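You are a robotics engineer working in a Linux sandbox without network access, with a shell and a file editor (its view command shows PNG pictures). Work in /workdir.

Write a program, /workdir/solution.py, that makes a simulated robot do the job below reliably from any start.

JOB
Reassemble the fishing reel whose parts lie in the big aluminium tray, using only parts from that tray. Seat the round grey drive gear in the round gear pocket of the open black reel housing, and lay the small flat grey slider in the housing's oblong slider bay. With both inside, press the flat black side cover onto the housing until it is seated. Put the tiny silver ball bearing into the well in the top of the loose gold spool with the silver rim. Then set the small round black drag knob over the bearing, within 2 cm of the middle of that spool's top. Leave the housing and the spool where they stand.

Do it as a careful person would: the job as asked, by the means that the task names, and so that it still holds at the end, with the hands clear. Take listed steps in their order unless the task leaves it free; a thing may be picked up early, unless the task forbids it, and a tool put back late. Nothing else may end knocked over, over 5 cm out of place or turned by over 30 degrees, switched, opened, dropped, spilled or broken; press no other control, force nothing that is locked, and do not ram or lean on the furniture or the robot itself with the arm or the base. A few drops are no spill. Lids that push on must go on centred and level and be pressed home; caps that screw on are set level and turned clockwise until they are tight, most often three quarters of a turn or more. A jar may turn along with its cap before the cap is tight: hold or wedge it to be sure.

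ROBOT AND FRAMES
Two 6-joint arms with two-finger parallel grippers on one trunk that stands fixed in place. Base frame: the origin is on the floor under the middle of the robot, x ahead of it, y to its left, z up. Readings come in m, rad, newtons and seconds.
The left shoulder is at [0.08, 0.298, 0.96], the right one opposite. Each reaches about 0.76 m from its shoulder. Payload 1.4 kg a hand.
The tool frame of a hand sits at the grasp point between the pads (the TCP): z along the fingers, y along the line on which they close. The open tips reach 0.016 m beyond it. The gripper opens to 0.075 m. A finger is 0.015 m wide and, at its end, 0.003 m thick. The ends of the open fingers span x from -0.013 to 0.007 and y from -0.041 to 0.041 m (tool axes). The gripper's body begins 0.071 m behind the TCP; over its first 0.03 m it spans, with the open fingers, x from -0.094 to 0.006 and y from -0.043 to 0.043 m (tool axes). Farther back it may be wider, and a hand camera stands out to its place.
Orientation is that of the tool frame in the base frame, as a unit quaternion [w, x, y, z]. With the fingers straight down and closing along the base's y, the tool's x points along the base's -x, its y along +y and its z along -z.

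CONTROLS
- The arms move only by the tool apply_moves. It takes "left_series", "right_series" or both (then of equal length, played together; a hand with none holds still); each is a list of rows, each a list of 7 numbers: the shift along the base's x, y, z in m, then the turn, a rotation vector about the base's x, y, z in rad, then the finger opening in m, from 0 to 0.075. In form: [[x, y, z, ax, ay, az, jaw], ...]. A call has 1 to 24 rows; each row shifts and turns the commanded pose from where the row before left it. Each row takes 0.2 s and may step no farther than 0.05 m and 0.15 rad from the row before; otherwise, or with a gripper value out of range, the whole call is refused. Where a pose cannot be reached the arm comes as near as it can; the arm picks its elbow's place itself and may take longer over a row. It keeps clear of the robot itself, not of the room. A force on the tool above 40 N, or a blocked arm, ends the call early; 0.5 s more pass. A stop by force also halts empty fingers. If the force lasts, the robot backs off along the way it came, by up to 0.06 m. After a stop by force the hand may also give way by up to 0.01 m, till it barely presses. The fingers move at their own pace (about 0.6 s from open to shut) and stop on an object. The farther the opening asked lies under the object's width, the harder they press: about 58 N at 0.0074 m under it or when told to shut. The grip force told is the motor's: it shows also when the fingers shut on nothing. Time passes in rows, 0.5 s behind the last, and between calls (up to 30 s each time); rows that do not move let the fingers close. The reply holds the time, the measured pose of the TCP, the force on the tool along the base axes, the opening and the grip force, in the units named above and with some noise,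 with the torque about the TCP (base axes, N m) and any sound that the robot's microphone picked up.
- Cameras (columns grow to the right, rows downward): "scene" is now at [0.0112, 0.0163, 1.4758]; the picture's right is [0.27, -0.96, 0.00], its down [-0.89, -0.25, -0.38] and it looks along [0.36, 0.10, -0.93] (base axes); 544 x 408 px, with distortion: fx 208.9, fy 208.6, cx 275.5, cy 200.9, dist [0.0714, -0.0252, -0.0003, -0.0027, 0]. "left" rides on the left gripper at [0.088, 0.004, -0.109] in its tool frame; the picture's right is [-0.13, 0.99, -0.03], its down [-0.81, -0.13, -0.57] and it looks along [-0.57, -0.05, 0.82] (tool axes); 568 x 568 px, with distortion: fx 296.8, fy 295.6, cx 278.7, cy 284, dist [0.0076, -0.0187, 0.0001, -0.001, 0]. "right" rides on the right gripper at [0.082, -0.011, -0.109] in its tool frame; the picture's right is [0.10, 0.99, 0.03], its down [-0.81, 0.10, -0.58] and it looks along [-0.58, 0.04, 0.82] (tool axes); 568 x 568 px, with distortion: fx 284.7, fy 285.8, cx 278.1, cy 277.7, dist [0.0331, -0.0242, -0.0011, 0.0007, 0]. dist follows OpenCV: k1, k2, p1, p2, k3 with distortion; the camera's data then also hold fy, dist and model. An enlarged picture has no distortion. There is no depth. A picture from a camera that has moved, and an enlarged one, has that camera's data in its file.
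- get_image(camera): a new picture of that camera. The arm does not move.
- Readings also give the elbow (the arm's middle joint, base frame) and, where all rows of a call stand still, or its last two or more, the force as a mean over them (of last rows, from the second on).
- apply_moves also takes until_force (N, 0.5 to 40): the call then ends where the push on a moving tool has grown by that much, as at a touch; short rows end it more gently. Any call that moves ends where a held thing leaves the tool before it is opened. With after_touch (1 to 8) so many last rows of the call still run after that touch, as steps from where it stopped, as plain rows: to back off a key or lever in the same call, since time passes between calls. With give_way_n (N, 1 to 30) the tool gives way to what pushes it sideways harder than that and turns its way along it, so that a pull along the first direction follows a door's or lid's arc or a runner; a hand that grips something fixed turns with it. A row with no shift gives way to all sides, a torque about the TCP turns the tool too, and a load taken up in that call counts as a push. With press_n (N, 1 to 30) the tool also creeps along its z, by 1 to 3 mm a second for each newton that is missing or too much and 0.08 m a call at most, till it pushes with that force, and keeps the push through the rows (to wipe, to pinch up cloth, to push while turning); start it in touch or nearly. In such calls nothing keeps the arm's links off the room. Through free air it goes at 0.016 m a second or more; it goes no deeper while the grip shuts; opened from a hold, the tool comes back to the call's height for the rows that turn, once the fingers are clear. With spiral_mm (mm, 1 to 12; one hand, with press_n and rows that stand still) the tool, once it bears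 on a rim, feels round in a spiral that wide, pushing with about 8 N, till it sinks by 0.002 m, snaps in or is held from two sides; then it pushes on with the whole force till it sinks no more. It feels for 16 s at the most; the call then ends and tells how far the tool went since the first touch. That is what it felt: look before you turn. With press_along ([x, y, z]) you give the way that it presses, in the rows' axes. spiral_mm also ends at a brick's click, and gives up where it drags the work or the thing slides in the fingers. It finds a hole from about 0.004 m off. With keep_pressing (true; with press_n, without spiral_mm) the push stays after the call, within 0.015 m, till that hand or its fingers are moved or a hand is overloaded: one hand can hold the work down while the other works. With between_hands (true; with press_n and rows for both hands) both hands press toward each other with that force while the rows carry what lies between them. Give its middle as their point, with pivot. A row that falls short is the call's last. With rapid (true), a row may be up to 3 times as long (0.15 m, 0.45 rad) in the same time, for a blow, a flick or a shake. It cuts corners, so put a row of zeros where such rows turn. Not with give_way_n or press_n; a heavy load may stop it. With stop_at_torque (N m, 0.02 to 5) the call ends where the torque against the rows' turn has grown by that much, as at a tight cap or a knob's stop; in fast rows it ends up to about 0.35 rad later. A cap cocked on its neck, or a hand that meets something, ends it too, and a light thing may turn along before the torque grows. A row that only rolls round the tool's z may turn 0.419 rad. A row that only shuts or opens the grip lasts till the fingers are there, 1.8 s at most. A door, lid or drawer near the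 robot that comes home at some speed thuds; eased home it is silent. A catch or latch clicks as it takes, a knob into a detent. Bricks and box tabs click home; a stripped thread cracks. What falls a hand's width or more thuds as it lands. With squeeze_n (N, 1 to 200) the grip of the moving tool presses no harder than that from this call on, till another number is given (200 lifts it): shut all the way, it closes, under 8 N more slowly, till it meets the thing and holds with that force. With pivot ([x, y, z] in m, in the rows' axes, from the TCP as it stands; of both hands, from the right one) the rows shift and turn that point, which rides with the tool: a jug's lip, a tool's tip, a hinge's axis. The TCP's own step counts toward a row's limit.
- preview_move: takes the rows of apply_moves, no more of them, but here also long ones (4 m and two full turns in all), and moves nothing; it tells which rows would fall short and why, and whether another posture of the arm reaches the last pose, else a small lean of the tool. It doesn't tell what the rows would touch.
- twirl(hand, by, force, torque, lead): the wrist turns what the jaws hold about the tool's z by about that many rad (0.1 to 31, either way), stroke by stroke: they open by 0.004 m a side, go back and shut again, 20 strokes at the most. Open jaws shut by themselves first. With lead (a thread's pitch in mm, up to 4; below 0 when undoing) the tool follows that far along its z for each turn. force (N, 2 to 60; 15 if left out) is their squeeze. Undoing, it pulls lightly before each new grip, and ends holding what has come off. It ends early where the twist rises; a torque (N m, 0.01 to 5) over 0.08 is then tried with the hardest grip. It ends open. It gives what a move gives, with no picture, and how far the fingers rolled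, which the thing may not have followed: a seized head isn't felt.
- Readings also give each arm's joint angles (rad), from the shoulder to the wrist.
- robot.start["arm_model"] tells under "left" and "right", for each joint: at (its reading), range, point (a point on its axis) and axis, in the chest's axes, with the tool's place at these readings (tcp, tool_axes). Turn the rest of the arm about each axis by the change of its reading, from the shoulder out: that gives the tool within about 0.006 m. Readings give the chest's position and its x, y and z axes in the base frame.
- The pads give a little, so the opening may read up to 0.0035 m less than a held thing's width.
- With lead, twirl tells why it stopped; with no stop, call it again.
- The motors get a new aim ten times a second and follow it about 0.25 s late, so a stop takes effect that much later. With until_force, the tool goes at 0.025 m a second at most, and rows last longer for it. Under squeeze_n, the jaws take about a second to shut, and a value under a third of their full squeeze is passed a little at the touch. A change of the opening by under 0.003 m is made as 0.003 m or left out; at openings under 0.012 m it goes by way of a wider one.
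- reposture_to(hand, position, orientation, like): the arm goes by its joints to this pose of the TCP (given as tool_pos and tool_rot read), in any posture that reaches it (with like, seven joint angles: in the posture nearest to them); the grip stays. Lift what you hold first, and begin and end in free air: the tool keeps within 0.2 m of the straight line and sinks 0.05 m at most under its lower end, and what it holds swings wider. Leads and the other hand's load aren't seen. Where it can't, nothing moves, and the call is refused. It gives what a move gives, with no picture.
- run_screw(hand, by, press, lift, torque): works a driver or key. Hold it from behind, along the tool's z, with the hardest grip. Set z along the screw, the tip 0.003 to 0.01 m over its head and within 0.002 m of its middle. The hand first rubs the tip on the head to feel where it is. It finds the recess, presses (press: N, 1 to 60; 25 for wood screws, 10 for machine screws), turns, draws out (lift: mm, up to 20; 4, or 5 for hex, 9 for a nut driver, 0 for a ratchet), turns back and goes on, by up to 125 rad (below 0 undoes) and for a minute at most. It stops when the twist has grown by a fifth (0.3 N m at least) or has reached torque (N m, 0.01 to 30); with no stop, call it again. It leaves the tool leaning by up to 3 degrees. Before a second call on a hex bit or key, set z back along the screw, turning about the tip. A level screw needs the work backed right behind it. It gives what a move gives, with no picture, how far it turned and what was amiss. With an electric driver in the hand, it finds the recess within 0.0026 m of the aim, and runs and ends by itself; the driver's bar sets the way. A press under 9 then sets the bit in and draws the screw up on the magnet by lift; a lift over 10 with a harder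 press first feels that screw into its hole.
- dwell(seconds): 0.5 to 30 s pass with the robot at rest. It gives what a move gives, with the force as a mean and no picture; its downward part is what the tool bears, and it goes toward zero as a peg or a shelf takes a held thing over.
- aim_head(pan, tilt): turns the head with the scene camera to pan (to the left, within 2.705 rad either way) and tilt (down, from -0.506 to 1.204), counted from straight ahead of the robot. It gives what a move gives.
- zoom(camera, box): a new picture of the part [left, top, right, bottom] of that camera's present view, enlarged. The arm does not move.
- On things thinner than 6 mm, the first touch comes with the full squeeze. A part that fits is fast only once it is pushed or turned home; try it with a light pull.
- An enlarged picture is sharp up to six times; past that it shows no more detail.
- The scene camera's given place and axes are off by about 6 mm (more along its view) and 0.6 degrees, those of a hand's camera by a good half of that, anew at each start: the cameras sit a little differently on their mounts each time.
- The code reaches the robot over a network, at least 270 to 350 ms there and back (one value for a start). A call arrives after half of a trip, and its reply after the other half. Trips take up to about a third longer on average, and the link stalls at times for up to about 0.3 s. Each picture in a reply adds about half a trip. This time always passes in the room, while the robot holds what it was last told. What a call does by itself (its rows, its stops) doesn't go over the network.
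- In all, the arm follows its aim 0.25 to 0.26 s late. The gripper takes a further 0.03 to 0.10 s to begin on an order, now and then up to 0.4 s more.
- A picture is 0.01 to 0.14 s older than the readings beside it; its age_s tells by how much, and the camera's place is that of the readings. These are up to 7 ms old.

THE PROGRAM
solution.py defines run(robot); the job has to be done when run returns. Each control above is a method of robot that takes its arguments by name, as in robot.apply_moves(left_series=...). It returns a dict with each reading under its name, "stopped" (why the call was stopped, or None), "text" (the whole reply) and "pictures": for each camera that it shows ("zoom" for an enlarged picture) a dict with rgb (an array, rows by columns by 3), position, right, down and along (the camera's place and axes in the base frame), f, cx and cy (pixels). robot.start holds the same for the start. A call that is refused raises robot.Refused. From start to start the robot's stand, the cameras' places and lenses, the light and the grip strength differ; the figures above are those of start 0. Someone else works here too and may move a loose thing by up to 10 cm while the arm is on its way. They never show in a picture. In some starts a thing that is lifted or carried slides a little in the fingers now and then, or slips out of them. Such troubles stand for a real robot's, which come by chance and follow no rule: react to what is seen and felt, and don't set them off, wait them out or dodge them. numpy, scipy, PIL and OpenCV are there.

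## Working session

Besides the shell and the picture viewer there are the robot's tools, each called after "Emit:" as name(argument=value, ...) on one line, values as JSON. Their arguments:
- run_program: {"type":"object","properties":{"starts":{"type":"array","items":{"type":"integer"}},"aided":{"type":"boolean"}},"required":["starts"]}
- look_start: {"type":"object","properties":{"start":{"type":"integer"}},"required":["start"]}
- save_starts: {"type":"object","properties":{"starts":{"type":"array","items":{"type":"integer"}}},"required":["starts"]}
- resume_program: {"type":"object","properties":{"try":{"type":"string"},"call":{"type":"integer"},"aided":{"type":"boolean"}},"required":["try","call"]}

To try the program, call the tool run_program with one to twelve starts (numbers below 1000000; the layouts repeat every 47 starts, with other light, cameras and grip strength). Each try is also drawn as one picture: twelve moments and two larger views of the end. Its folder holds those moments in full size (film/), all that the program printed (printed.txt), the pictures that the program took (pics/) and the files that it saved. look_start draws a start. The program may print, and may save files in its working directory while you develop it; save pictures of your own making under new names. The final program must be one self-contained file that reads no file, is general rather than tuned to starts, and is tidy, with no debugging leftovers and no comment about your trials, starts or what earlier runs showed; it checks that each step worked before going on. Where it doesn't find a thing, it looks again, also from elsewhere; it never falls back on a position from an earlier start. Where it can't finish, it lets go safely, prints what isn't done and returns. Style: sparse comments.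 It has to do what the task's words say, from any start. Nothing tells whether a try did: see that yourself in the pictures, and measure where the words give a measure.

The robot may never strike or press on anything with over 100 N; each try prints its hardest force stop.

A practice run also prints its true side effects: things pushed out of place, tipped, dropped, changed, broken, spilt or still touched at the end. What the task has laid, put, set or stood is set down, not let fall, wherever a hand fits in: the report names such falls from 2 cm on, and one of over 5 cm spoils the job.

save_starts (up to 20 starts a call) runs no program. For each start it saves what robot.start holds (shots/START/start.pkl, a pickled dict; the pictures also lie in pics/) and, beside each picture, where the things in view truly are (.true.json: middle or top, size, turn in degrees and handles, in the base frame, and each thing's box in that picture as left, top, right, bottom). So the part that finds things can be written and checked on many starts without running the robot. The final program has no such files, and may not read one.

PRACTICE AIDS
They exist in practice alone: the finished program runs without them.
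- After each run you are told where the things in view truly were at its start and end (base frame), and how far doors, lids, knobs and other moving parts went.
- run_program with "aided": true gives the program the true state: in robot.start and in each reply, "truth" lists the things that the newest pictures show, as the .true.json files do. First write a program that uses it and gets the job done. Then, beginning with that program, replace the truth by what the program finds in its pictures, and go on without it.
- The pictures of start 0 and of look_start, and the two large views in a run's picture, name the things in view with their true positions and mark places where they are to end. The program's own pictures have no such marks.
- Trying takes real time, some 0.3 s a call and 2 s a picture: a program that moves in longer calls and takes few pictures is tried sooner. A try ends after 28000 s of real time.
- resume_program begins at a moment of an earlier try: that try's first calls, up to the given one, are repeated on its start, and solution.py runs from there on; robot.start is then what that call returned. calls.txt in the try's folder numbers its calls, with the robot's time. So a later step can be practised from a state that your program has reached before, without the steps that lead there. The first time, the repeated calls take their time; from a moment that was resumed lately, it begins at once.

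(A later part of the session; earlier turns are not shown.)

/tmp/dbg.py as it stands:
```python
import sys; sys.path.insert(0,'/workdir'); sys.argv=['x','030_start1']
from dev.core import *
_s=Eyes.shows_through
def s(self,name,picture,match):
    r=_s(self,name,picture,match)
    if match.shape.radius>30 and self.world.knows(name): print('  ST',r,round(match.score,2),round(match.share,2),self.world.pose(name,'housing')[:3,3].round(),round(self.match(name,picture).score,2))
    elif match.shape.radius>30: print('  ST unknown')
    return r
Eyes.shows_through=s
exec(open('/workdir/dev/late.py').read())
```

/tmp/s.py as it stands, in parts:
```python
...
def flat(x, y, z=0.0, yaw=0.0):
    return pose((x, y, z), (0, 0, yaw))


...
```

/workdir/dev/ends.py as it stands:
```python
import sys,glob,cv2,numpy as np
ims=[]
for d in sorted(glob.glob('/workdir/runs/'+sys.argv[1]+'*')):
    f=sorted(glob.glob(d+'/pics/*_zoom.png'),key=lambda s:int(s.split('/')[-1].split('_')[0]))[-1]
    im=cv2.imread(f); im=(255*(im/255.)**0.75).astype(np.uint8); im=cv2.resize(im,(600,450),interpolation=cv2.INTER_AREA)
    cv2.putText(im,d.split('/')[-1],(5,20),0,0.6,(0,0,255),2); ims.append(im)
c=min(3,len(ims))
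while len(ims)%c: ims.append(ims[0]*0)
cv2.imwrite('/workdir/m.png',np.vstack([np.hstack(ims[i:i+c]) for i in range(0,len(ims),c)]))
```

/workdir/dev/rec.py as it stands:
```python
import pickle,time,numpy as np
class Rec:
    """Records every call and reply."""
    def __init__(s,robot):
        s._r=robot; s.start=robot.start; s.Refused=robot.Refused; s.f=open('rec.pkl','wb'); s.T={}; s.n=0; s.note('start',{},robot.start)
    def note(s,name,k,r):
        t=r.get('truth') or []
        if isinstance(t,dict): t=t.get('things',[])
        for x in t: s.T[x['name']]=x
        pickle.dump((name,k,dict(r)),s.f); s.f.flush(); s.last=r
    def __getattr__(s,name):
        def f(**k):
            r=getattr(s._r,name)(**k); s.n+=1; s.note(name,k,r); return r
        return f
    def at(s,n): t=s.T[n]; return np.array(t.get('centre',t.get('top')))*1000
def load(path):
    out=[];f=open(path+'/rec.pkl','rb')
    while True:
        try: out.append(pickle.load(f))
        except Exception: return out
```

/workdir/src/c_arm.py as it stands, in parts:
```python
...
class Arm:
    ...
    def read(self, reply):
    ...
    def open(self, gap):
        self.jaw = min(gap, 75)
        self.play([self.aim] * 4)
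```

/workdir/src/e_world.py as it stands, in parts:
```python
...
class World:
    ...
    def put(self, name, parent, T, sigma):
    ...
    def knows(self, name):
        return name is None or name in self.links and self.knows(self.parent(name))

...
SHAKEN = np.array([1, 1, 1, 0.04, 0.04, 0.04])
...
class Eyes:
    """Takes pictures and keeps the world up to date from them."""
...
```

View /workdir/m.png

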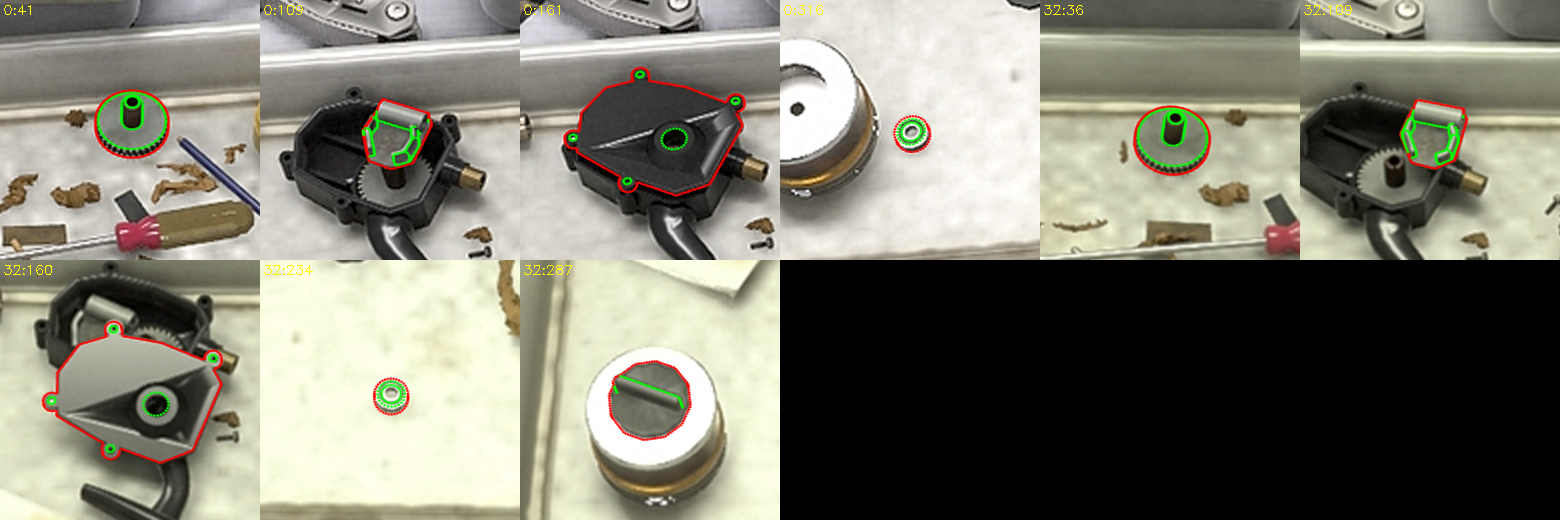

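```bash
cd /workdir && sed -i 's/if match.shape.radius>30 and self.world.knows(name):/if match.shape.radius>30 and self.world.knows(name) and self.world.knows("housing"):/' /tmp/dbg.py && python3 /tmp/dbg.py | tail -8
```

```text
  ST unknown
  ST unknown
030_start1 36 gear t=7 true [76. 49.  9.] 0 | floor [77. 49.  8.] 0 0.79 False []
030_start1 96 slider t=7 true [29. 27.  5.] 0 | floor [29. 26.  4.] 0 0.62 False []
  ST unknown
  ST False 0.78 0.55 [ 9. 23.  2.] -0.1
030_start1 569 cover t=17 true [ -2. -26.  19.] 16 | housing [-11.   1.  20.] 1 0.72 True []
```

View /workdir/m.png

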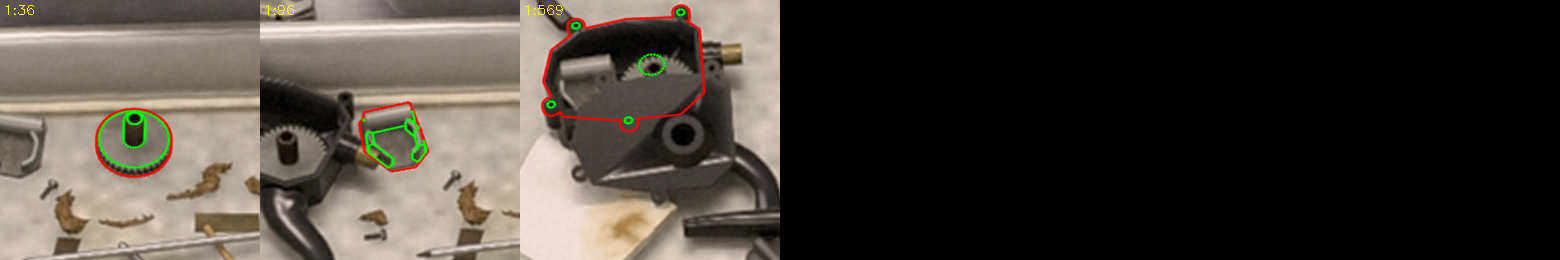

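```bash
cd /workdir && python3 - <<'E'
s=open('/tmp/dbg.py').read()
s=s.replace("exec(","""_k=Eyes.seek
def k(self,name,picture):
    if name=='cover' and 'cover' in self.stirred and self.world.knows('housing'):
        self.world.put('slider','housing',flat(-23.8,-0.5,8,0),0.3*SHAKEN); self.sunk={'slider'}
    return _k(self,name,picture)
Eyes.seek=k
exec(""")
open('/tmp/dbg.py','w').write(s)
E
python3 /tmp/dbg.py | tail -8
```

```text
030_start1 36 gear t=6 true [76. 49.  9.] 0 | floor [77. 49.  8.] 0 0.79 False []
030_start1 96 slider t=7 true [29. 27.  5.] 0 | floor [29. 26.  4.] 0 0.62 False []
  ST unknown
  ST True 0.78 0.55 [-24.  -1.   8.] 0.45
  ST True 0.77 0.5 [-24.  -1.   8.] 0.45
  ST True 0.61 0.61 [-24.  -1.   8.] 0.45
  ST False 0.65 1.0 [-24.  -1.   8.] 0.45
030_start1 569 cover t=16 true [ -2. -26.  19.] 16 | tray [ -2. -29.  23.] 15 0.51 False []
```

```bash
cd /workdir && cat src/*.py > solution.py && python3 -c "import solution" && cp solution.py /tmp/solution_034.py
```

```text
(no output)
```

Emit:
run_program(starts=[34,35,36,38,39,40,41,42,43,75,76,77])

```text
start 34: the program ran to its end; ended at 398 s after 176 calls; force stops 0; side effects: none; picture: runs/034_start34/film.png
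truly, at the start (base frame, m): main drive gear middle [0.489, -0.088, 0.762], turned -110.0 degrees; gear pocket top [0.467, 0.071, 0.756], turned -115.0 degrees; oscillation slider middle [0.48, 0.025, 0.757], turned -101.0 degrees; slider bay top [0.476, 0.087, 0.761], turned -115.0 degrees; open reel housing middle [0.445, 0.066, 0.762], turned -115.0 degrees; large ball bearing middle [0.302, 0.005, 0.755], turned -117.0 degrees; gold spool well top [0.307, 0.127, 0.776], turned -89.0 degrees; loose drag knob middle [0.366, 0.052, 0.758], turned 48.0 degrees; gold spool middle [0.307, 0.127, 0.769], turned -89.0 degrees; fresh tissue middle [0.455, -0.507, 0.789], its own corners [[0.507, -0.455, 0.791], [0.385, -0.481, 0.793], [0.402, -0.558, 0.778], [0.524, -0.532, 0.78]], 100% lying open; striped tissue pack middle [0.453, -0.476, 0.768]; folded used tissue middle [0.389, 0.122, 0.755], its own corners [[0.383, 0.155, 0.753], [0.38, 0.154, 0.754], [0.38, 0.154, 0.754], [0.383, 0.154, 0.755]], 29% lying open; claw hammer middle [0.418, -0.387, 0.762], turned -157.0 degrees; yellow lined reel crank middle [0.467, 0.215, 0.764], turned to 0.0 degrees (shut 0.0, open 360.0); green handled pliers handle middle [0.33, -0.353, 0.756], turned to 0.0 degrees (shut 0.0, open 32.0); green handled pliers middle [0.34, -0.342, 0.756], turned 176.0 degrees
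truly, at the end (base frame, m): main drive gear middle [0.464, 0.07, 0.764], turned -62.0 degrees; gear pocket top [0.464, 0.07, 0.756], turned -115.0 degrees; oscillation slider middle [0.474, 0.087, 0.765], turned -116.0 degrees; slider bay top [0.473, 0.085, 0.761], turned -115.0 degrees; open reel housing middle [0.441, 0.064, 0.762], turned -115.0 degrees; large ball bearing middle [0.307, 0.127, 0.778], turned -100.0 degrees; gold spool well top [0.307, 0.126, 0.776], turned -89.0 degrees; loose drag knob middle [0.308, 0.127, 0.79], turned 38.0 degrees; gold spool middle [0.307, 0.126, 0.769], turned -89.0 degrees; green handled pliers middle [0.34, -0.342, 0.756], turned 176.0 degrees; green handled pliers handle middle [0.33, -0.353, 0.756], turned to 0.0 degrees (shut 0.0, open 32.0); bottle cap middle [0.549, -0.296, 0.958], turned -89.0 degrees; small blue pliers handle middle [0.368, -0.318, 0.755], turned to 0.0 degrees (shut 0.0, open 32.0); small blue pliers middle [0.379, -0.31, 0.755], turned 169.0 degrees; stubby screwdriver middle [0.358, -0.241, 0.762], turned -174.0 degrees; claw hammer middle [0.418, -0.387, 0.762], turned -157.0 degrees
truly, parts that move: yellow lined reel crank turns from 0 (shut) to 360 (open) degrees: 0 at the start, 0 to 0 on the way, 0 at the end; green handled pliers handle turns from 0 (shut) to 32 (open) degrees: 0 at the start, 0 to 0 on the way, 0 at the end; small blue pliers handle turns from 0 (shut) to 32 (open) degrees: 0 at the start, 0 to 0 on the way, 0 at the end; blue banded reel crank turns from 0 (shut) to 360 (open) degrees: 0 at the start, 0 to 0 on the way, 0 at the end; multitool handle turns from 42 (shut) to 0 (open) degrees: 0 at the start, 0 to 0 on the way, 0 at the end
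The reel is assembled.

start 35: the program ran to its end; ended at 413 s after 190 calls; force stops 0; side effects: none; picture: runs/034_start35/film.png
truly, at the start (base frame, m): main drive gear middle [0.535, -0.116, 0.777], turned 71.0 degrees; gear pocket top [0.511, 0.043, 0.771], turned -114.0 degrees; oscillation slider middle [0.529, -0.013, 0.773], turned -70.0 degrees; slider bay top [0.519, 0.059, 0.776], turned -114.0 degrees; open reel housing middle [0.488, 0.038, 0.777], turned -114.0 degrees; large ball bearing middle [0.341, -0.031, 0.771], turned -100.0 degrees; gold spool well top [0.35, 0.096, 0.792], turned -88.0 degrees; loose drag knob middle [0.41, 0.021, 0.774], turned 29.0 degrees; gold spool middle [0.35, 0.096, 0.785], turned -88.0 degrees; folded used tissue middle [0.432, 0.093, 0.771], its own corners [[0.425, 0.125, 0.769], [0.422, 0.124, 0.769], [0.422, 0.124, 0.77], [0.425, 0.124, 0.77]], 29% lying open; sandpaper strip middle [0.318, -0.158, 0.769], turned -52.0 degrees; sandpaper strip middle [0.324, -0.15, 0.769], turned -59.0 degrees; sandpaper strip middle [0.328, -0.138, 0.769], turned -100.0 degrees; sandpaper strip middle [0.327, -0.181, 0.769], turned -62.0 degrees; sandpaper strip middle [0.329, -0.174, 0.769], turned -57.0 degrees; sandpaper strip middle [0.34, -0.162, 0.769], turned -161.0 degrees
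truly, at the end (base frame, m): main drive gear middle [0.509, 0.039, 0.78], turned 102.0 degrees; gear pocket top [0.509, 0.039, 0.771], turned -115.0 degrees; oscillation slider middle [0.518, 0.057, 0.78], turned -106.0 degrees; slider bay top [0.518, 0.055, 0.776], turned -115.0 degrees; open reel housing middle [0.486, 0.034, 0.777], turned -115.0 degrees; large ball bearing middle [0.351, 0.098, 0.794], turned -87.0 degrees; gold spool well top [0.351, 0.098, 0.792], turned -89.0 degrees; loose drag knob middle [0.353, 0.097, 0.806], turned 31.0 degrees; gold spool middle [0.351, 0.098, 0.785], turned -89.0 degrees; green handled pliers middle [0.391, -0.372, 0.771], turned 177.0 degrees; stubby screwdriver middle [0.397, -0.273, 0.778], turned 175.0 degrees; green handled pliers handle middle [0.381, -0.383, 0.771], turned to 0.0 degrees (shut 0.0, open 32.0); small blue pliers handle middle [0.418, -0.348, 0.771], turned to 0.0 degrees (shut 0.0, open 32.0); small blue pliers middle [0.429, -0.34, 0.771], turned 170.0 degrees; sandpaper strip middle [0.327, -0.181, 0.769], turned -62.0 degrees; sandpaper strip middle [0.338, -0.177, 0.769], turned -117.0 degrees
truly, parts that move: green handled pliers handle turns from 0 (shut) to 32 (open) degrees: 0 at the start, 0 to 0 on the way, 0 at the end; small blue pliers handle turns from 0 (shut) to 32 (open) degrees: 0 at the start, 0 to 0 on the way, 0 at the end; blue banded reel crank turns from 0 (shut) to 360 (open) degrees: 0 at the start, 0 to 0 on the way, 0 at the end; multitool handle turns from 42 (shut) to 0 (open) degrees: 0 at the start, 0 to 0 on the way, 0 at the end
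The reel is assembled.

start 36: the program ran to its end; ended at 421 s after 187 calls; force stops 0; side effects: none; picture: runs/034_start36/film.png
truly, at the start (base frame, m): main drive gear middle [0.551, -0.109, 0.763], turned -38.0 degrees; gear pocket top [0.534, 0.051, 0.757], turned -117.0 degrees; oscillation slider middle [0.545, 0.004, 0.758], turned -102.0 degrees; slider bay top [0.543, 0.067, 0.762], turned -117.0 degrees; open reel housing middle [0.511, 0.046, 0.763], turned -117.0 degrees; large ball bearing middle [0.36, -0.018, 0.756], turned 88.0 degrees; gold spool well top [0.375, 0.111, 0.777], turned -91.0 degrees; loose drag knob middle [0.432, 0.034, 0.759], turned -167.0 degrees; gold spool middle [0.375, 0.111, 0.77], turned -91.0 degrees; sandpaper strip middle [0.333, -0.142, 0.755], turned -55.0 degrees; sandpaper strip middle [0.339, -0.134, 0.755], turned -61.0 degrees; sandpaper strip middle [0.341, -0.165, 0.755], turned -64.0 degrees; sandpaper strip middle [0.343, -0.158, 0.754], turned -59.0 degrees; sandpaper strip middle [0.352, -0.161, 0.755], turned -119.0 degrees; sandpaper strip middle [0.354, -0.147, 0.755], turned -163.0 degrees; sandpaper strip middle [0.344, -0.123, 0.754], turned -102.0 degrees
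truly, at the end (base frame, m): main drive gear middle [0.532, 0.048, 0.765], turned -4.0 degrees; gear pocket top [0.532, 0.048, 0.757], turned -116.0 degrees; oscillation slider middle [0.542, 0.066, 0.766], turned -116.0 degrees; slider bay top [0.541, 0.064, 0.762], turned -116.0 degrees; open reel housing middle [0.509, 0.043, 0.763], turned -116.0 degrees; large ball bearing middle [0.376, 0.111, 0.779], turned 104.0 degrees; gold spool well top [0.375, 0.11, 0.777], turned -91.0 degrees; loose drag knob middle [0.374, 0.111, 0.791], turned -163.0 degrees; gold spool middle [0.375, 0.11, 0.77], turned -91.0 degrees; green handled pliers middle [0.397, -0.359, 0.757], turned 175.0 degrees; green handled pliers handle middle [0.387, -0.369, 0.757], turned to 0.0 degrees (shut 0.0, open 32.0); stubby screwdriver middle [0.392, -0.253, 0.763], turned -169.0 degrees; small blue pliers handle middle [0.425, -0.336, 0.756], turned to 0.0 degrees (shut 0.0, open 32.0); small blue pliers middle [0.436, -0.328, 0.756], turned 167.0 degrees; sandpaper strip middle [0.341, -0.165, 0.755], turned -64.0 degrees; bottle cap middle [0.606, -0.318, 0.959], turned -91.0 degrees
truly, parts that move: green handled pliers handle turns from 0 (shut) to 32 (open) degrees: 0 at the start, 0 to 0 on the way, 0 at the end; small blue pliers handle turns from 0 (shut) to 32 (open) degrees: 0 at the start, 0 to 0 on the way, 0 at the end; blue banded reel crank turns from 0 (shut) to 360 (open) degrees: 0 at the start, 0 to 0 on the way, 0 at the end; multitool handle turns from 42 (shut) to 0 (open) degrees: 0 at the start, 0 to 0 on the way, 0 at the end
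The reel is assembled.

start 38: the program ran to its end; ended at 610 s after 265 calls; force stops 0; side effects: none; picture: runs/034_start38/film.png
truly, at the start (base frame, m): main drive gear middle [0.537, -0.182, 0.765], turned 27.0 degrees; gear pocket top [0.531, -0.022, 0.759], turned -121.0 degrees; oscillation slider middle [0.539, -0.069, 0.76], turned -107.0 degrees; slider bay top [0.541, -0.007, 0.764], turned -121.0 degrees; open reel housing middle [0.507, -0.025, 0.765], turned -121.0 degrees; large ball bearing middle [0.354, -0.077, 0.758], turned -67.0 degrees; gold spool well top [0.376, 0.048, 0.779], turned -94.0 degrees; loose drag knob middle [0.428, -0.033, 0.761], turned 175.0 degrees; gold spool middle [0.376, 0.048, 0.772], turned -95.0 degrees; sandpaper strip middle [0.338, -0.207, 0.757], turned -167.0 degrees; sandpaper strip middle [0.334, -0.221, 0.757], turned -123.0 degrees; sandpaper strip middle [0.343, -0.197, 0.757], turned -106.0 degrees; sandpaper strip middle [0.326, -0.218, 0.756], turned -63.0 degrees; sandpaper strip middle [0.324, -0.194, 0.757], turned -65.0 degrees; sandpaper strip middle [0.317, -0.201, 0.757], turned -59.0 degrees; sandpaper strip middle [0.323, -0.225, 0.757], turned -68.0 degrees
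truly, at the end (base frame, m): main drive gear middle [0.523, -0.024, 0.767], turned 58.0 degrees; gear pocket top [0.523, -0.024, 0.759], turned -121.0 degrees; oscillation slider middle [0.535, -0.01, 0.768], turned -121.0 degrees; slider bay top [0.533, -0.009, 0.764], turned -121.0 degrees; open reel housing middle [0.5, -0.027, 0.765], turned -121.0 degrees; large ball bearing middle [0.377, 0.048, 0.781], turned -56.0 degrees; gold spool well top [0.376, 0.048, 0.779], turned -94.0 degrees; loose drag knob middle [0.378, 0.046, 0.793], turned 164.0 degrees; gold spool middle [0.376, 0.048, 0.772], turned -95.0 degrees; stubby screwdriver middle [0.373, -0.326, 0.766], turned -154.0 degrees; green handled pliers middle [0.358, -0.432, 0.759], turned 178.0 degrees; green handled pliers handle middle [0.348, -0.443, 0.759], turned to 0.0 degrees (shut 0.0, open 32.0); small blue pliers middle [0.407, -0.394, 0.758], turned 163.0 degrees; small blue pliers handle middle [0.396, -0.401, 0.758], turned to 0.0 degrees (shut 0.0, open 32.0); sandpaper strip middle [0.323, -0.225, 0.757], turned -68.0 degrees; sandpaper strip middle [0.334, -0.221, 0.757], turned -124.0 degrees
truly, parts that move: green handled pliers handle turns from 0 (shut) to 32 (open) degrees: 0 at the start, 0 to 0 on the way, 0 at the end; small blue pliers handle turns from 0 (shut) to 32 (open) degrees: 0 at the start, 0 to 0 on the way, 0 at the end; blue banded reel crank turns from 0 (shut) to 360 (open) degrees: 0 at the start, 0 to 0 on the way, 0 at the end; multitool handle turns from 42 (shut) to 0 (open) degrees: 0 at the start, 0 to 0 on the way, 0 at the end
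Setback: a pose is out of the left arm's reach.
Setback: a pose is out of the right arm's reach.
Setback: a pose is out of the right arm's reach.
The reel is assembled.

start 39: the program ran to its end; ended at 408 s after 183 calls; force stops 0; side effects: none; picture: runs/034_start39/film.png
truly, at the start (base frame, m): main drive gear middle [0.541, -0.137, 0.764], turned -36.0 degrees; gear pocket top [0.531, 0.023, 0.758], turned -119.0 degrees; oscillation slider middle [0.544, -0.036, 0.76], turned -111.0 degrees; slider bay top [0.541, 0.038, 0.763], turned -119.0 degrees; open reel housing middle [0.508, 0.019, 0.765], turned -119.0 degrees; large ball bearing middle [0.361, -0.036, 0.758], turned -115.0 degrees; gold spool well top [0.375, 0.089, 0.779], turned -93.0 degrees; loose drag knob middle [0.428, 0.01, 0.761], turned 158.0 degrees; gold spool middle [0.375, 0.089, 0.772], turned -93.0 degrees; fresh tissue middle [0.479, -0.553, 0.792], its own corners [[0.535, -0.505, 0.794], [0.411, -0.522, 0.796], [0.423, -0.6, 0.781], [0.546, -0.583, 0.783]], 100% lying open; striped tissue pack middle [0.479, -0.522, 0.771]; green handled pliers handle middle [0.365, -0.391, 0.759], turned to 0.0 degrees (shut 0.0, open 32.0); green handled pliers middle [0.376, -0.381, 0.759], turned 172.0 degrees; claw hammer middle [0.45, -0.431, 0.765], turned -161.0 degrees; small blue pliers handle middle [0.405, -0.359, 0.758], turned to 0.0 degrees (shut 0.0, open 32.0); small blue pliers middle [0.416, -0.352, 0.758], turned 165.0 degrees
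truly, at the end (base frame, m): main drive gear middle [0.53, 0.022, 0.767], turned -6.0 degrees; gear pocket top [0.53, 0.022, 0.758], turned -119.0 degrees; oscillation slider middle [0.541, 0.038, 0.768], turned -119.0 degrees; slider bay top [0.54, 0.037, 0.763], turned -119.0 degrees; open reel housing middle [0.507, 0.019, 0.765], turned -119.0 degrees; large ball bearing middle [0.375, 0.09, 0.781], turned -84.0 degrees; gold spool well top [0.375, 0.089, 0.779], turned -93.0 degrees; loose drag knob middle [0.375, 0.09, 0.793], turned 162.0 degrees; gold spool middle [0.375, 0.089, 0.772], turned -93.0 degrees; stubby screwdriver middle [0.36, -0.271, 0.765], turned -175.0 degrees; green handled pliers middle [0.376, -0.381, 0.759], turned 172.0 degrees; green handled pliers handle middle [0.365, -0.391, 0.759], turned to 0.0 degrees (shut 0.0, open 32.0); small blue pliers handle middle [0.405, -0.359, 0.758], turned to 0.0 degrees (shut 0.0, open 32.0); small blue pliers middle [0.416, -0.352, 0.758], turned 165.0 degrees; bottle cap middle [0.587, -0.349, 0.961], turned -93.0 degrees; sandpaper strip middle [0.328, -0.185, 0.756], turned -67.0 degrees
truly, parts that move: green handled pliers handle turns from 0 (shut) to 32 (open) degrees: 0 at the start, 0 to 0 on the way, 0 at the end; small blue pliers handle turns from 0 (shut) to 32 (open) degrees: 0 at the start, 0 to 0 on the way, 0 at the end; blue banded reel crank turns from 0 (shut) to 360 (open) degrees: 0 at the start, 0 to 0 on the way, 0 at the end; multitool handle turns from 42 (shut) to 0 (open) degrees: 0 at the start, 0 to 0 on the way, 0 at the end
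The reel is assembled.

start 40: the program ran to its end; ended at 400 s after 185 calls; force stops 0; side effects: none; picture: runs/034_start40/film.png
truly, at the start (base frame, m): main drive gear middle [0.55, -0.085, 0.779], turned 21.0 degrees; gear pocket top [0.532, 0.074, 0.773], turned -116.0 degrees; oscillation slider middle [0.549, 0.031, 0.775], turned -88.0 degrees; slider bay top [0.541, 0.09, 0.778], turned -116.0 degrees; open reel housing middle [0.509, 0.07, 0.78], turned -116.0 degrees; large ball bearing middle [0.365, 0.011, 0.773], turned 87.0 degrees; gold spool well top [0.373, 0.133, 0.794], turned -90.0 degrees; loose drag knob middle [0.43, 0.056, 0.776], turned 149.0 degrees; gold spool middle [0.373, 0.133, 0.787], turned -90.0 degrees; green handled pliers handle middle [0.375, -0.345, 0.774], turned to -0.0 degrees (shut 0.0, open 32.0); green handled pliers middle [0.385, -0.334, 0.774], turned 177.0 degrees; folded used tissue middle [0.455, 0.127, 0.773], its own corners [[0.449, 0.159, 0.771], [0.446, 0.159, 0.772], [0.446, 0.158, 0.772], [0.449, 0.159, 0.773]], 29% lying open; reel side cover middle [0.379, 0.057, 0.775], turned -90.0 degrees; small blue pliers handle middle [0.4, -0.305, 0.773], turned to -0.0 degrees (shut 0.0, open 32.0); small blue pliers middle [0.411, -0.296, 0.773], turned 172.0 degrees; yellow lined reel crank middle [0.535, 0.218, 0.782], turned to 0.0 degrees (shut 0.0, open 360.0)
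truly, at the end (base frame, m): main drive gear middle [0.529, 0.071, 0.782], turned 55.0 degrees; gear pocket top [0.528, 0.071, 0.773], turned -116.0 degrees; oscillation slider middle [0.538, 0.087, 0.782], turned -116.0 degrees; slider bay top [0.537, 0.087, 0.778], turned -116.0 degrees; open reel housing middle [0.505, 0.066, 0.78], turned -116.0 degrees; large ball bearing middle [0.375, 0.137, 0.796], turned 101.0 degrees; gold spool well top [0.375, 0.136, 0.794], turned -90.0 degrees; loose drag knob middle [0.375, 0.136, 0.808], turned 153.0 degrees; gold spool middle [0.375, 0.136, 0.787], turned -90.0 degrees; green handled pliers handle middle [0.375, -0.345, 0.774], turned to -0.0 degrees (shut 0.0, open 32.0); green handled pliers middle [0.385, -0.334, 0.774], turned 177.0 degrees; small blue pliers handle middle [0.4, -0.305, 0.773], turned to -0.0 degrees (shut 0.0, open 32.0); small blue pliers middle [0.411, -0.296, 0.773], turned 172.0 degrees; stubby screwdriver middle [0.403, -0.24, 0.78], turned 172.0 degrees; claw hammer middle [0.474, -0.383, 0.779], turned -158.0 degrees; bottle cap middle [0.606, -0.294, 0.976], turned -90.0 degrees
truly, parts that move: green handled pliers handle turns from 0 (shut) to 32 (open) degrees: -0 at the start, -0 to -0 on the way, -0 at the end; small blue pliers handle turns from 0 (shut) to 32 (open) degrees: -0 at the start, -0 to -0 on the way, -0 at the end; yellow lined reel crank turns from 0 (shut) to 360 (open) degrees: 0 at the start, 0 to 0 on the way, 0 at the end; blue banded reel crank turns from 0 (shut) to 360 (open) degrees: 0 at the start, 0 to 0 on the way, 0 at the end; multitool handle turns from 42 (shut) to 0 (open) degrees: 0 at the start, 0 to 0 on the way, 0 at the end
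The reel is assembled.

start 41: the program ran to its end; ended at 459 s after 206 calls; force stops 0; side effects: none; picture: runs/034_start41/film.png
truly, at the start (base frame, m): main drive gear middle [0.542, -0.087, 0.773], turned -48.0 degrees; gear pocket top [0.522, 0.072, 0.767], turned -116.0 degrees; oscillation slider middle [0.534, 0.025, 0.769], turned -56.0 degrees; slider bay top [0.531, 0.088, 0.772], turned -116.0 degrees; open reel housing middle [0.499, 0.067, 0.774], turned -116.0 degrees; large ball bearing middle [0.349, 0.001, 0.767], turned -82.0 degrees; gold spool well top [0.362, 0.129, 0.788], turned -90.0 degrees; loose drag knob middle [0.421, 0.053, 0.77], turned -62.0 degrees; gold spool middle [0.362, 0.129, 0.781], turned -90.0 degrees; folded used tissue middle [0.444, 0.124, 0.767], its own corners [[0.438, 0.156, 0.765], [0.435, 0.156, 0.766], [0.435, 0.155, 0.766], [0.438, 0.156, 0.767]], 29% lying open; reel side cover middle [0.369, 0.054, 0.769], turned -90.0 degrees; yellow lined reel crank middle [0.523, 0.216, 0.776], turned to 0.0 degrees (shut 0.0, open 360.0); medium flat screwdriver bit middle [0.524, 0.169, 0.768], turned 139.0 degrees; large cross screwdriver bit middle [0.531, 0.145, 0.768], turned -175.0 degrees; aluminium work tray middle [0.434, 0.005, 0.775], turned -90.0 degrees; green handled pliers handle middle [0.381, -0.35, 0.768], turned to 0.0 degrees (shut 0.0, open 32.0)
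truly, at the end (base frame, m): main drive gear middle [0.519, 0.069, 0.776], turned -18.0 degrees; gear pocket top [0.519, 0.069, 0.767], turned -116.0 degrees; oscillation slider middle [0.529, 0.086, 0.776], turned -116.0 degrees; slider bay top [0.529, 0.084, 0.772], turned -116.0 degrees; open reel housing middle [0.496, 0.064, 0.774], turned -116.0 degrees; large ball bearing middle [0.361, 0.13, 0.79], turned -64.0 degrees; gold spool well top [0.363, 0.129, 0.788], turned -90.0 degrees; loose drag knob middle [0.361, 0.131, 0.802], turned -135.0 degrees; gold spool middle [0.363, 0.129, 0.781], turned -90.0 degrees; green handled pliers middle [0.391, -0.34, 0.768], turned 176.0 degrees; green handled pliers handle middle [0.381, -0.35, 0.768], turned to 0.0 degrees (shut 0.0, open 32.0); stubby screwdriver middle [0.379, -0.236, 0.774], turned -160.0 degrees; small blue pliers handle middle [0.419, -0.317, 0.767], turned to 0.0 degrees (shut 0.0, open 32.0); small blue pliers middle [0.43, -0.308, 0.767], turned 168.0 degrees; claw hammer middle [0.468, -0.385, 0.773], turned -157.0 degrees; bottle cap middle [0.6, -0.296, 0.97], turned -90.0 degrees
truly, parts that move: yellow lined reel crank turns from 0 (shut) to 360 (open) degrees: 0 at the start, 0 to 0 on the way, 0 at the end; green handled pliers handle turns from 0 (shut) to 32 (open) degrees: 0 at the start, 0 to 0 on the way, 0 at the end; small blue pliers handle turns from 0 (shut) to 32 (open) degrees: 0 at the start, 0 to 0 on the way, 0 at the end; blue banded reel crank turns from 0 (shut) to 360 (open) degrees: 0 at the start, 0 to 0 on the way, 0 at the end; multitool handle turns from 42 (shut) to 0 (open) degrees: 0 at the start, 0 to 0 on the way, 0 at the end
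Setback: stopped in row 5 (left hand): the held thing left the tool; the commanded pose is now the measured one.
The reel is assembled.

start 42: the program ran to its end; ended at 414 s after 187 calls; force stops 0; side effects: none; picture: runs/034_start42/film.png
truly, at the start (base frame, m): main drive gear middle [0.52, -0.135, 0.767], turned -60.0 degrees; gear pocket top [0.507, 0.025, 0.761], turned -118.0 degrees; oscillation slider middle [0.524, -0.032, 0.763], turned -89.0 degrees; slider bay top [0.517, 0.04, 0.766], turned -118.0 degrees; open reel housing middle [0.484, 0.021, 0.768], turned -118.0 degrees; large ball bearing middle [0.338, -0.036, 0.761], turned -94.0 degrees; gold spool well top [0.35, 0.088, 0.782], turned -92.0 degrees; loose drag knob middle [0.405, 0.01, 0.764], turned -18.0 degrees; gold spool middle [0.35, 0.088, 0.775], turned -92.0 degrees; folded used tissue middle [0.432, 0.079, 0.761], its own corners [[0.427, 0.112, 0.759], [0.424, 0.112, 0.76], [0.424, 0.111, 0.76], [0.427, 0.112, 0.761]], 29% lying open; reel side cover middle [0.353, 0.012, 0.763], turned -92.0 degrees; green handled pliers handle middle [0.35, -0.392, 0.762], turned to 0.0 degrees (shut 0.0, open 32.0); green handled pliers middle [0.36, -0.382, 0.762], turned 173.0 degrees; yellow lined reel crank middle [0.514, 0.168, 0.77], turned to 0.0 degrees (shut 0.0, open 360.0); small blue pliers handle middle [0.389, -0.36, 0.761], turned to 0.0 degrees (shut 0.0, open 32.0); small blue pliers middle [0.4, -0.352, 0.761], turned 166.0 degrees
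truly, at the end (base frame, m): main drive gear middle [0.505, 0.023, 0.77], turned -31.0 degrees; gear pocket top [0.505, 0.023, 0.761], turned -117.0 degrees; oscillation slider middle [0.516, 0.04, 0.77], turned -118.0 degrees; slider bay top [0.515, 0.039, 0.766], turned -117.0 degrees; open reel housing middle [0.482, 0.019, 0.768], turned -117.0 degrees; large ball bearing middle [0.349, 0.089, 0.784], turned -78.0 degrees; gold spool well top [0.351, 0.088, 0.782], turned -94.0 degrees; loose drag knob middle [0.351, 0.089, 0.796], turned -15.0 degrees; gold spool middle [0.351, 0.088, 0.775], turned -94.0 degrees; stubby screwdriver middle [0.355, -0.274, 0.768], turned -147.0 degrees; green handled pliers middle [0.36, -0.382, 0.762], turned 173.0 degrees; green handled pliers handle middle [0.35, -0.392, 0.762], turned to 0.0 degrees (shut 0.0, open 32.0); small blue pliers handle middle [0.389, -0.36, 0.761], turned to 0.0 degrees (shut 0.0, open 32.0); small blue pliers middle [0.4, -0.352, 0.761], turned 166.0 degrees; bottle cap middle [0.57, -0.346, 0.964], turned -92.0 degrees; sandpaper strip middle [0.309, -0.187, 0.759], turned -66.0 degrees
truly, parts that move: green handled pliers handle turns from 0 (shut) to 32 (open) degrees: 0 at the start, 0 to 0 on the way, 0 at the end; yellow lined reel crank turns from 0 (shut) to 360 (open) degrees: 0 at the start, 0 to 0 on the way, 0 at the end; small blue pliers handle turns from 0 (shut) to 32 (open) degrees: 0 at the start, 0 to 0 on the way, 0 at the end; blue banded reel crank turns from 0 (shut) to 360 (open) degrees: 0 at the start, 0 to 0 on the way, 0 at the end; multitool handle turns from 42 (shut) to 0 (open) degrees: 0 at the start, 0 to 0 on the way, 0 at the end
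The reel is assembled.

start 43: the program ran to its end; ended at 410 s after 190 calls; force stops 0; side effects: none; picture: runs/034_start43/film.png
truly, at the start (base frame, m): main drive gear middle [0.524, -0.125, 0.761], turned -121.0 degrees; gear pocket top [0.513, 0.035, 0.755], turned -119.0 degrees; oscillation slider middle [0.523, -0.012, 0.757], turned -99.0 degrees; slider bay top [0.523, 0.05, 0.76], turned -119.0 degrees; open reel housing middle [0.49, 0.031, 0.762], turned -119.0 degrees; large ball bearing middle [0.344, -0.028, 0.755], turned -100.0 degrees; gold spool well top [0.357, 0.101, 0.776], turned -93.0 degrees; loose drag knob middle [0.411, 0.022, 0.758], turned 61.0 degrees; gold spool middle [0.357, 0.101, 0.769], turned -93.0 degrees; folded used tissue middle [0.439, 0.091, 0.755], its own corners [[0.434, 0.124, 0.753], [0.432, 0.123, 0.754], [0.431, 0.123, 0.754], [0.435, 0.123, 0.755]], 29% lying open; reel side cover middle [0.359, 0.025, 0.757], turned -93.0 degrees; yellow lined reel crank middle [0.523, 0.178, 0.764], turned to 0.0 degrees (shut 0.0, open 360.0); medium flat screwdriver bit middle [0.521, 0.131, 0.756], turned 136.0 degrees; green handled pliers handle middle [0.348, -0.403, 0.756], turned to 0.0 degrees (shut 0.0, open 32.0); green handled pliers middle [0.354, -0.39, 0.756], turned -166.0 degrees; large cross screwdriver bit middle [0.526, 0.106, 0.756], turned -180.0 degrees
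truly, at the end (base frame, m): main drive gear middle [0.511, 0.032, 0.764], turned -91.0 degrees; gear pocket top [0.511, 0.032, 0.755], turned -120.0 degrees; oscillation slider middle [0.522, 0.049, 0.765], turned -120.0 degrees; slider bay top [0.521, 0.047, 0.76], turned -120.0 degrees; open reel housing middle [0.487, 0.029, 0.762], turned -120.0 degrees; large ball bearing middle [0.357, 0.102, 0.778], turned -85.0 degrees; gold spool well top [0.357, 0.101, 0.776], turned -93.0 degrees; loose drag knob middle [0.358, 0.101, 0.79], turned 66.0 degrees; gold spool middle [0.357, 0.101, 0.769], turned -93.0 degrees; green handled pliers middle [0.354, -0.39, 0.756], turned -166.0 degrees; green handled pliers handle middle [0.348, -0.403, 0.756], turned to 0.0 degrees (shut 0.0, open 32.0); stubby screwdriver middle [0.367, -0.266, 0.762], turned 151.0 degrees; small blue pliers handle middle [0.388, -0.348, 0.755], turned to 0.0 degrees (shut 0.0, open 32.0); small blue pliers middle [0.399, -0.34, 0.755], turned 165.0 degrees; bottle cap middle [0.57, -0.337, 0.958], turned -93.0 degrees; claw hammer middle [0.433, -0.419, 0.762], turned -161.0 degrees
truly, parts that move: yellow lined reel crank turns from 0 (shut) to 360 (open) degrees: 0 at the start, 0 to 0 on the way, 0 at the end; green handled pliers handle turns from 0 (shut) to 32 (open) degrees: 0 at the start, 0 to 0 on the way, 0 at the end; small blue pliers handle turns from 0 (shut) to 32 (open) degrees: 0 at the start, 0 to 0 on the way, 0 at the end; blue banded reel crank turns from 0 (shut) to 360 (open) degrees: 0 at the start, 0 to 0 on the way, 0 at the end; multitool handle turns from 42 (shut) to 0 (open) degrees: 0 at the start, 0 to 0 on the way, 0 at the end
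The reel is assembled.

start 75: the program ran to its end; ended at 395 s after 179 calls; force stops 0; side effects: none; picture: runs/034_start75/film.png
truly, at the start (base frame, m): main drive gear middle [0.54, -0.164, 0.777], turned 106.0 degrees; gear pocket top [0.528, -0.004, 0.771], turned -118.0 degrees; oscillation slider middle [0.538, -0.051, 0.772], turned -104.0 degrees; slider bay top [0.538, 0.011, 0.776], turned -118.0 degrees; open reel housing middle [0.505, -0.008, 0.777], turned -118.0 degrees; large ball bearing middle [0.36, -0.062, 0.77], turned -102.0 degrees; gold spool well top [0.371, 0.061, 0.791], turned -92.0 degrees; loose drag knob middle [0.425, -0.022, 0.773], turned 131.0 degrees; gold spool middle [0.371, 0.061, 0.784], turned -92.0 degrees; green handled pliers handle middle [0.367, -0.419, 0.771], turned to 0.0 degrees (shut 0.0, open 32.0); green handled pliers middle [0.378, -0.409, 0.771], turned 173.0 degrees; small blue pliers handle middle [0.407, -0.387, 0.77], turned to 0.0 degrees (shut 0.0, open 32.0); small blue pliers middle [0.418, -0.38, 0.77], turned 165.0 degrees; reel side cover middle [0.374, -0.015, 0.773], turned -92.0 degrees; folded used tissue middle [0.453, 0.051, 0.77], its own corners [[0.448, 0.084, 0.768], [0.445, 0.084, 0.769], [0.445, 0.083, 0.769], [0.448, 0.084, 0.77]], 29% lying open; stubby screwdriver middle [0.367, -0.29, 0.777], turned 172.0 degrees
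truly, at the end (base frame, m): main drive gear middle [0.526, -0.007, 0.779], turned 143.0 degrees; gear pocket top [0.525, -0.006, 0.771], turned -120.0 degrees; oscillation slider middle [0.536, 0.01, 0.78], turned -117.0 degrees; slider bay top [0.535, 0.009, 0.776], turned -120.0 degrees; open reel housing middle [0.502, -0.01, 0.777], turned -120.0 degrees; large ball bearing middle [0.372, 0.061, 0.793], turned -92.0 degrees; gold spool well top [0.371, 0.06, 0.791], turned -92.0 degrees; loose drag knob middle [0.373, 0.061, 0.805], turned 119.0 degrees; gold spool middle [0.371, 0.06, 0.784], turned -92.0 degrees; stubby screwdriver middle [0.367, -0.29, 0.777], turned 172.0 degrees; green handled pliers middle [0.378, -0.409, 0.771], turned 173.0 degrees; green handled pliers handle middle [0.367, -0.419, 0.771], turned to 0.0 degrees (shut 0.0, open 32.0); small blue pliers middle [0.418, -0.38, 0.77], turned 165.0 degrees; small blue pliers handle middle [0.407, -0.387, 0.77], turned to 0.0 degrees (shut 0.0, open 32.0); sandpaper strip middle [0.328, -0.214, 0.769], turned -66.0 degrees; sandpaper strip middle [0.339, -0.21, 0.769], turned -122.0 degrees
truly, parts that move: green handled pliers handle turns from 0 (shut) to 32 (open) degrees: 0 at the start, 0 to 0 on the way, 0 at the end; small blue pliers handle turns from 0 (shut) to 32 (open) degrees: 0 at the start, 0 to 0 on the way, 0 at the end; blue banded reel crank turns from 0 (shut) to 360 (open) degrees: 0 at the start, 0 to 0 on the way, 0 at the end; multitool handle turns from 42 (shut) to 0 (open) degrees: 0 at the start, 0 to 0 on the way, 0 at the end
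The reel is assembled.

start 76: the program ran to its end; ended at 519 s after 233 calls; force stops 0; side effects: none; picture: runs/034_start76/film.png
truly, at the start (base frame, m): main drive gear middle [0.555, -0.119, 0.772], turned -85.0 degrees; gear pocket top [0.539, 0.041, 0.766], turned -117.0 degrees; oscillation slider middle [0.55, -0.007, 0.768], turned 121.0 degrees; slider bay top [0.548, 0.056, 0.771], turned -117.0 degrees; open reel housing middle [0.515, 0.036, 0.772], turned -117.0 degrees; large ball bearing middle [0.363, -0.022, 0.766], turned -65.0 degrees; gold spool well top [0.38, 0.102, 0.787], turned -91.0 degrees; loose drag knob middle [0.437, 0.024, 0.769], turned -47.0 degrees; gold spool middle [0.38, 0.102, 0.78], turned -91.0 degrees; sandpaper strip middle [0.355, -0.17, 0.764], turned -120.0 degrees; sandpaper strip middle [0.344, -0.174, 0.764], turned -65.0 degrees; sandpaper strip middle [0.358, -0.156, 0.764], turned -164.0 degrees; sandpaper strip middle [0.346, -0.167, 0.764], turned -59.0 degrees; sandpaper strip middle [0.362, -0.145, 0.764], turned -102.0 degrees; sandpaper strip middle [0.336, -0.151, 0.764], turned -55.0 degrees; sandpaper strip middle [0.342, -0.143, 0.764], turned -62.0 degrees
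truly, at the end (base frame, m): main drive gear middle [0.537, 0.037, 0.775], turned -53.0 degrees; gear pocket top [0.536, 0.037, 0.766], turned -117.0 degrees; oscillation slider middle [0.547, 0.051, 0.775], turned 63.0 degrees; slider bay top [0.546, 0.053, 0.771], turned -117.0 degrees; open reel housing middle [0.513, 0.032, 0.772], turned -117.0 degrees; large ball bearing middle [0.38, 0.103, 0.789], turned -48.0 degrees; gold spool well top [0.381, 0.102, 0.787], turned -90.0 degrees; loose drag knob middle [0.382, 0.102, 0.801], turned -42.0 degrees; gold spool middle [0.381, 0.102, 0.78], turned -91.0 degrees; green handled pliers middle [0.389, -0.363, 0.766], turned 165.0 degrees; green handled pliers handle middle [0.377, -0.371, 0.766], turned to 0.0 degrees (shut 0.0, open 32.0); stubby screwdriver middle [0.389, -0.258, 0.773], turned 178.0 degrees; small blue pliers handle middle [0.427, -0.346, 0.765], turned to 0.0 degrees (shut 0.0, open 32.0); small blue pliers middle [0.438, -0.338, 0.765], turned 167.0 degrees; sandpaper strip middle [0.344, -0.174, 0.764], turned -65.0 degrees; sandpaper strip middle [0.355, -0.17, 0.764], turned -120.0 degrees
truly, parts that move: green handled pliers handle turns from 0 (shut) to 32 (open) degrees: 0 at the start, 0 to 0 on the way, 0 at the end; small blue pliers handle turns from 0 (shut) to 32 (open) degrees: 0 at the start, 0 to 0 on the way, 0 at the end; blue banded reel crank turns from 0 (shut) to 360 (open) degrees: 0 at the start, 0 to 0 on the way, 0 at the end
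The reel is assembled.

start 77: the program ran to its end; ended at 419 s after 198 calls; force stops 0; side effects: none; picture: runs/034_start77/film.png
truly, at the start (base frame, m): main drive gear middle [0.581, -0.078, 0.772], turned 115.0 degrees; gear pocket top [0.558, 0.081, 0.766], turned -115.0 degrees; oscillation slider middle [0.571, 0.035, 0.767], turned -101.0 degrees; slider bay top [0.566, 0.097, 0.771], turned -115.0 degrees; open reel housing middle [0.535, 0.075, 0.772], turned -115.0 degrees; large ball bearing middle [0.393, 0.013, 0.765], turned 97.0 degrees; gold spool well top [0.397, 0.135, 0.786], turned -88.0 degrees; loose drag knob middle [0.457, 0.06, 0.768], turned -79.0 degrees; gold spool middle [0.397, 0.135, 0.779], turned -89.0 degrees; sandpaper strip middle [0.364, -0.12, 0.764], turned -53.0 degrees; sandpaper strip middle [0.37, -0.111, 0.764], turned -59.0 degrees; sandpaper strip middle [0.372, -0.142, 0.764], turned -62.0 degrees; sandpaper strip middle [0.375, -0.135, 0.763], turned -57.0 degrees; sandpaper strip middle [0.374, -0.1, 0.763], turned -100.0 degrees; sandpaper strip middle [0.383, -0.138, 0.764], turned -117.0 degrees; sandpaper strip middle [0.385, -0.124, 0.764], turned -161.0 degrees
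truly, at the end (base frame, m): main drive gear middle [0.556, 0.078, 0.774], turned 132.0 degrees; gear pocket top [0.556, 0.078, 0.766], turned -114.0 degrees; oscillation slider middle [0.563, 0.096, 0.775], turned -115.0 degrees; slider bay top [0.565, 0.094, 0.771], turned -114.0 degrees; open reel housing middle [0.533, 0.072, 0.772], turned -114.0 degrees; large ball bearing middle [0.398, 0.137, 0.788], turned 113.0 degrees; gold spool well top [0.397, 0.135, 0.786], turned -89.0 degrees; loose drag knob middle [0.397, 0.136, 0.8], turned -75.0 degrees; gold spool middle [0.397, 0.135, 0.779], turned -89.0 degrees; green handled pliers middle [0.427, -0.337, 0.766], turned 178.0 degrees; green handled pliers handle middle [0.418, -0.348, 0.766], turned to 0.0 degrees (shut 0.0, open 32.0); stubby screwdriver middle [0.437, -0.22, 0.772], turned 174.0 degrees; small blue pliers handle middle [0.463, -0.31, 0.765], turned to 0.0 degrees (shut 0.0, open 32.0); small blue pliers middle [0.474, -0.302, 0.765], turned 169.0 degrees; sandpaper strip middle [0.373, -0.142, 0.764], turned -62.0 degrees; sandpaper strip middle [0.375, -0.135, 0.763], turned -57.0 degrees
truly, parts that move: green handled pliers handle turns from 0 (shut) to 32 (open) degrees: 0 at the start, 0 to 0 on the way, 0 at the end; small blue pliers handle turns from 0 (shut) to 32 (open) degrees: 0 at the start, 0 to 0 on the way, 0 at the end; blue banded reel crank turns from 0 (shut) to 360 (open) degrees: 0 at the start, 0 to 0 on the way, 0 at the end; multitool handle turns from 42 (shut) to 0 (open) degrees: 0 at the start, 0 to 0 on the way, 0 at the end
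The reel is assembled.
```

```bash
cd /workdir && python3 dev/ends.py 034 && cut -c1-110 runs/034_start38/calls.txt | sed -n '1,3p' && grep -n -E 'scene|squeeze' runs/034_start38/calls.txt | cut -c1-70 | head -50
```

```text
1 2.7 s apply_moves
2 5.9 s apply_moves
3 7.7 s apply_moves
```

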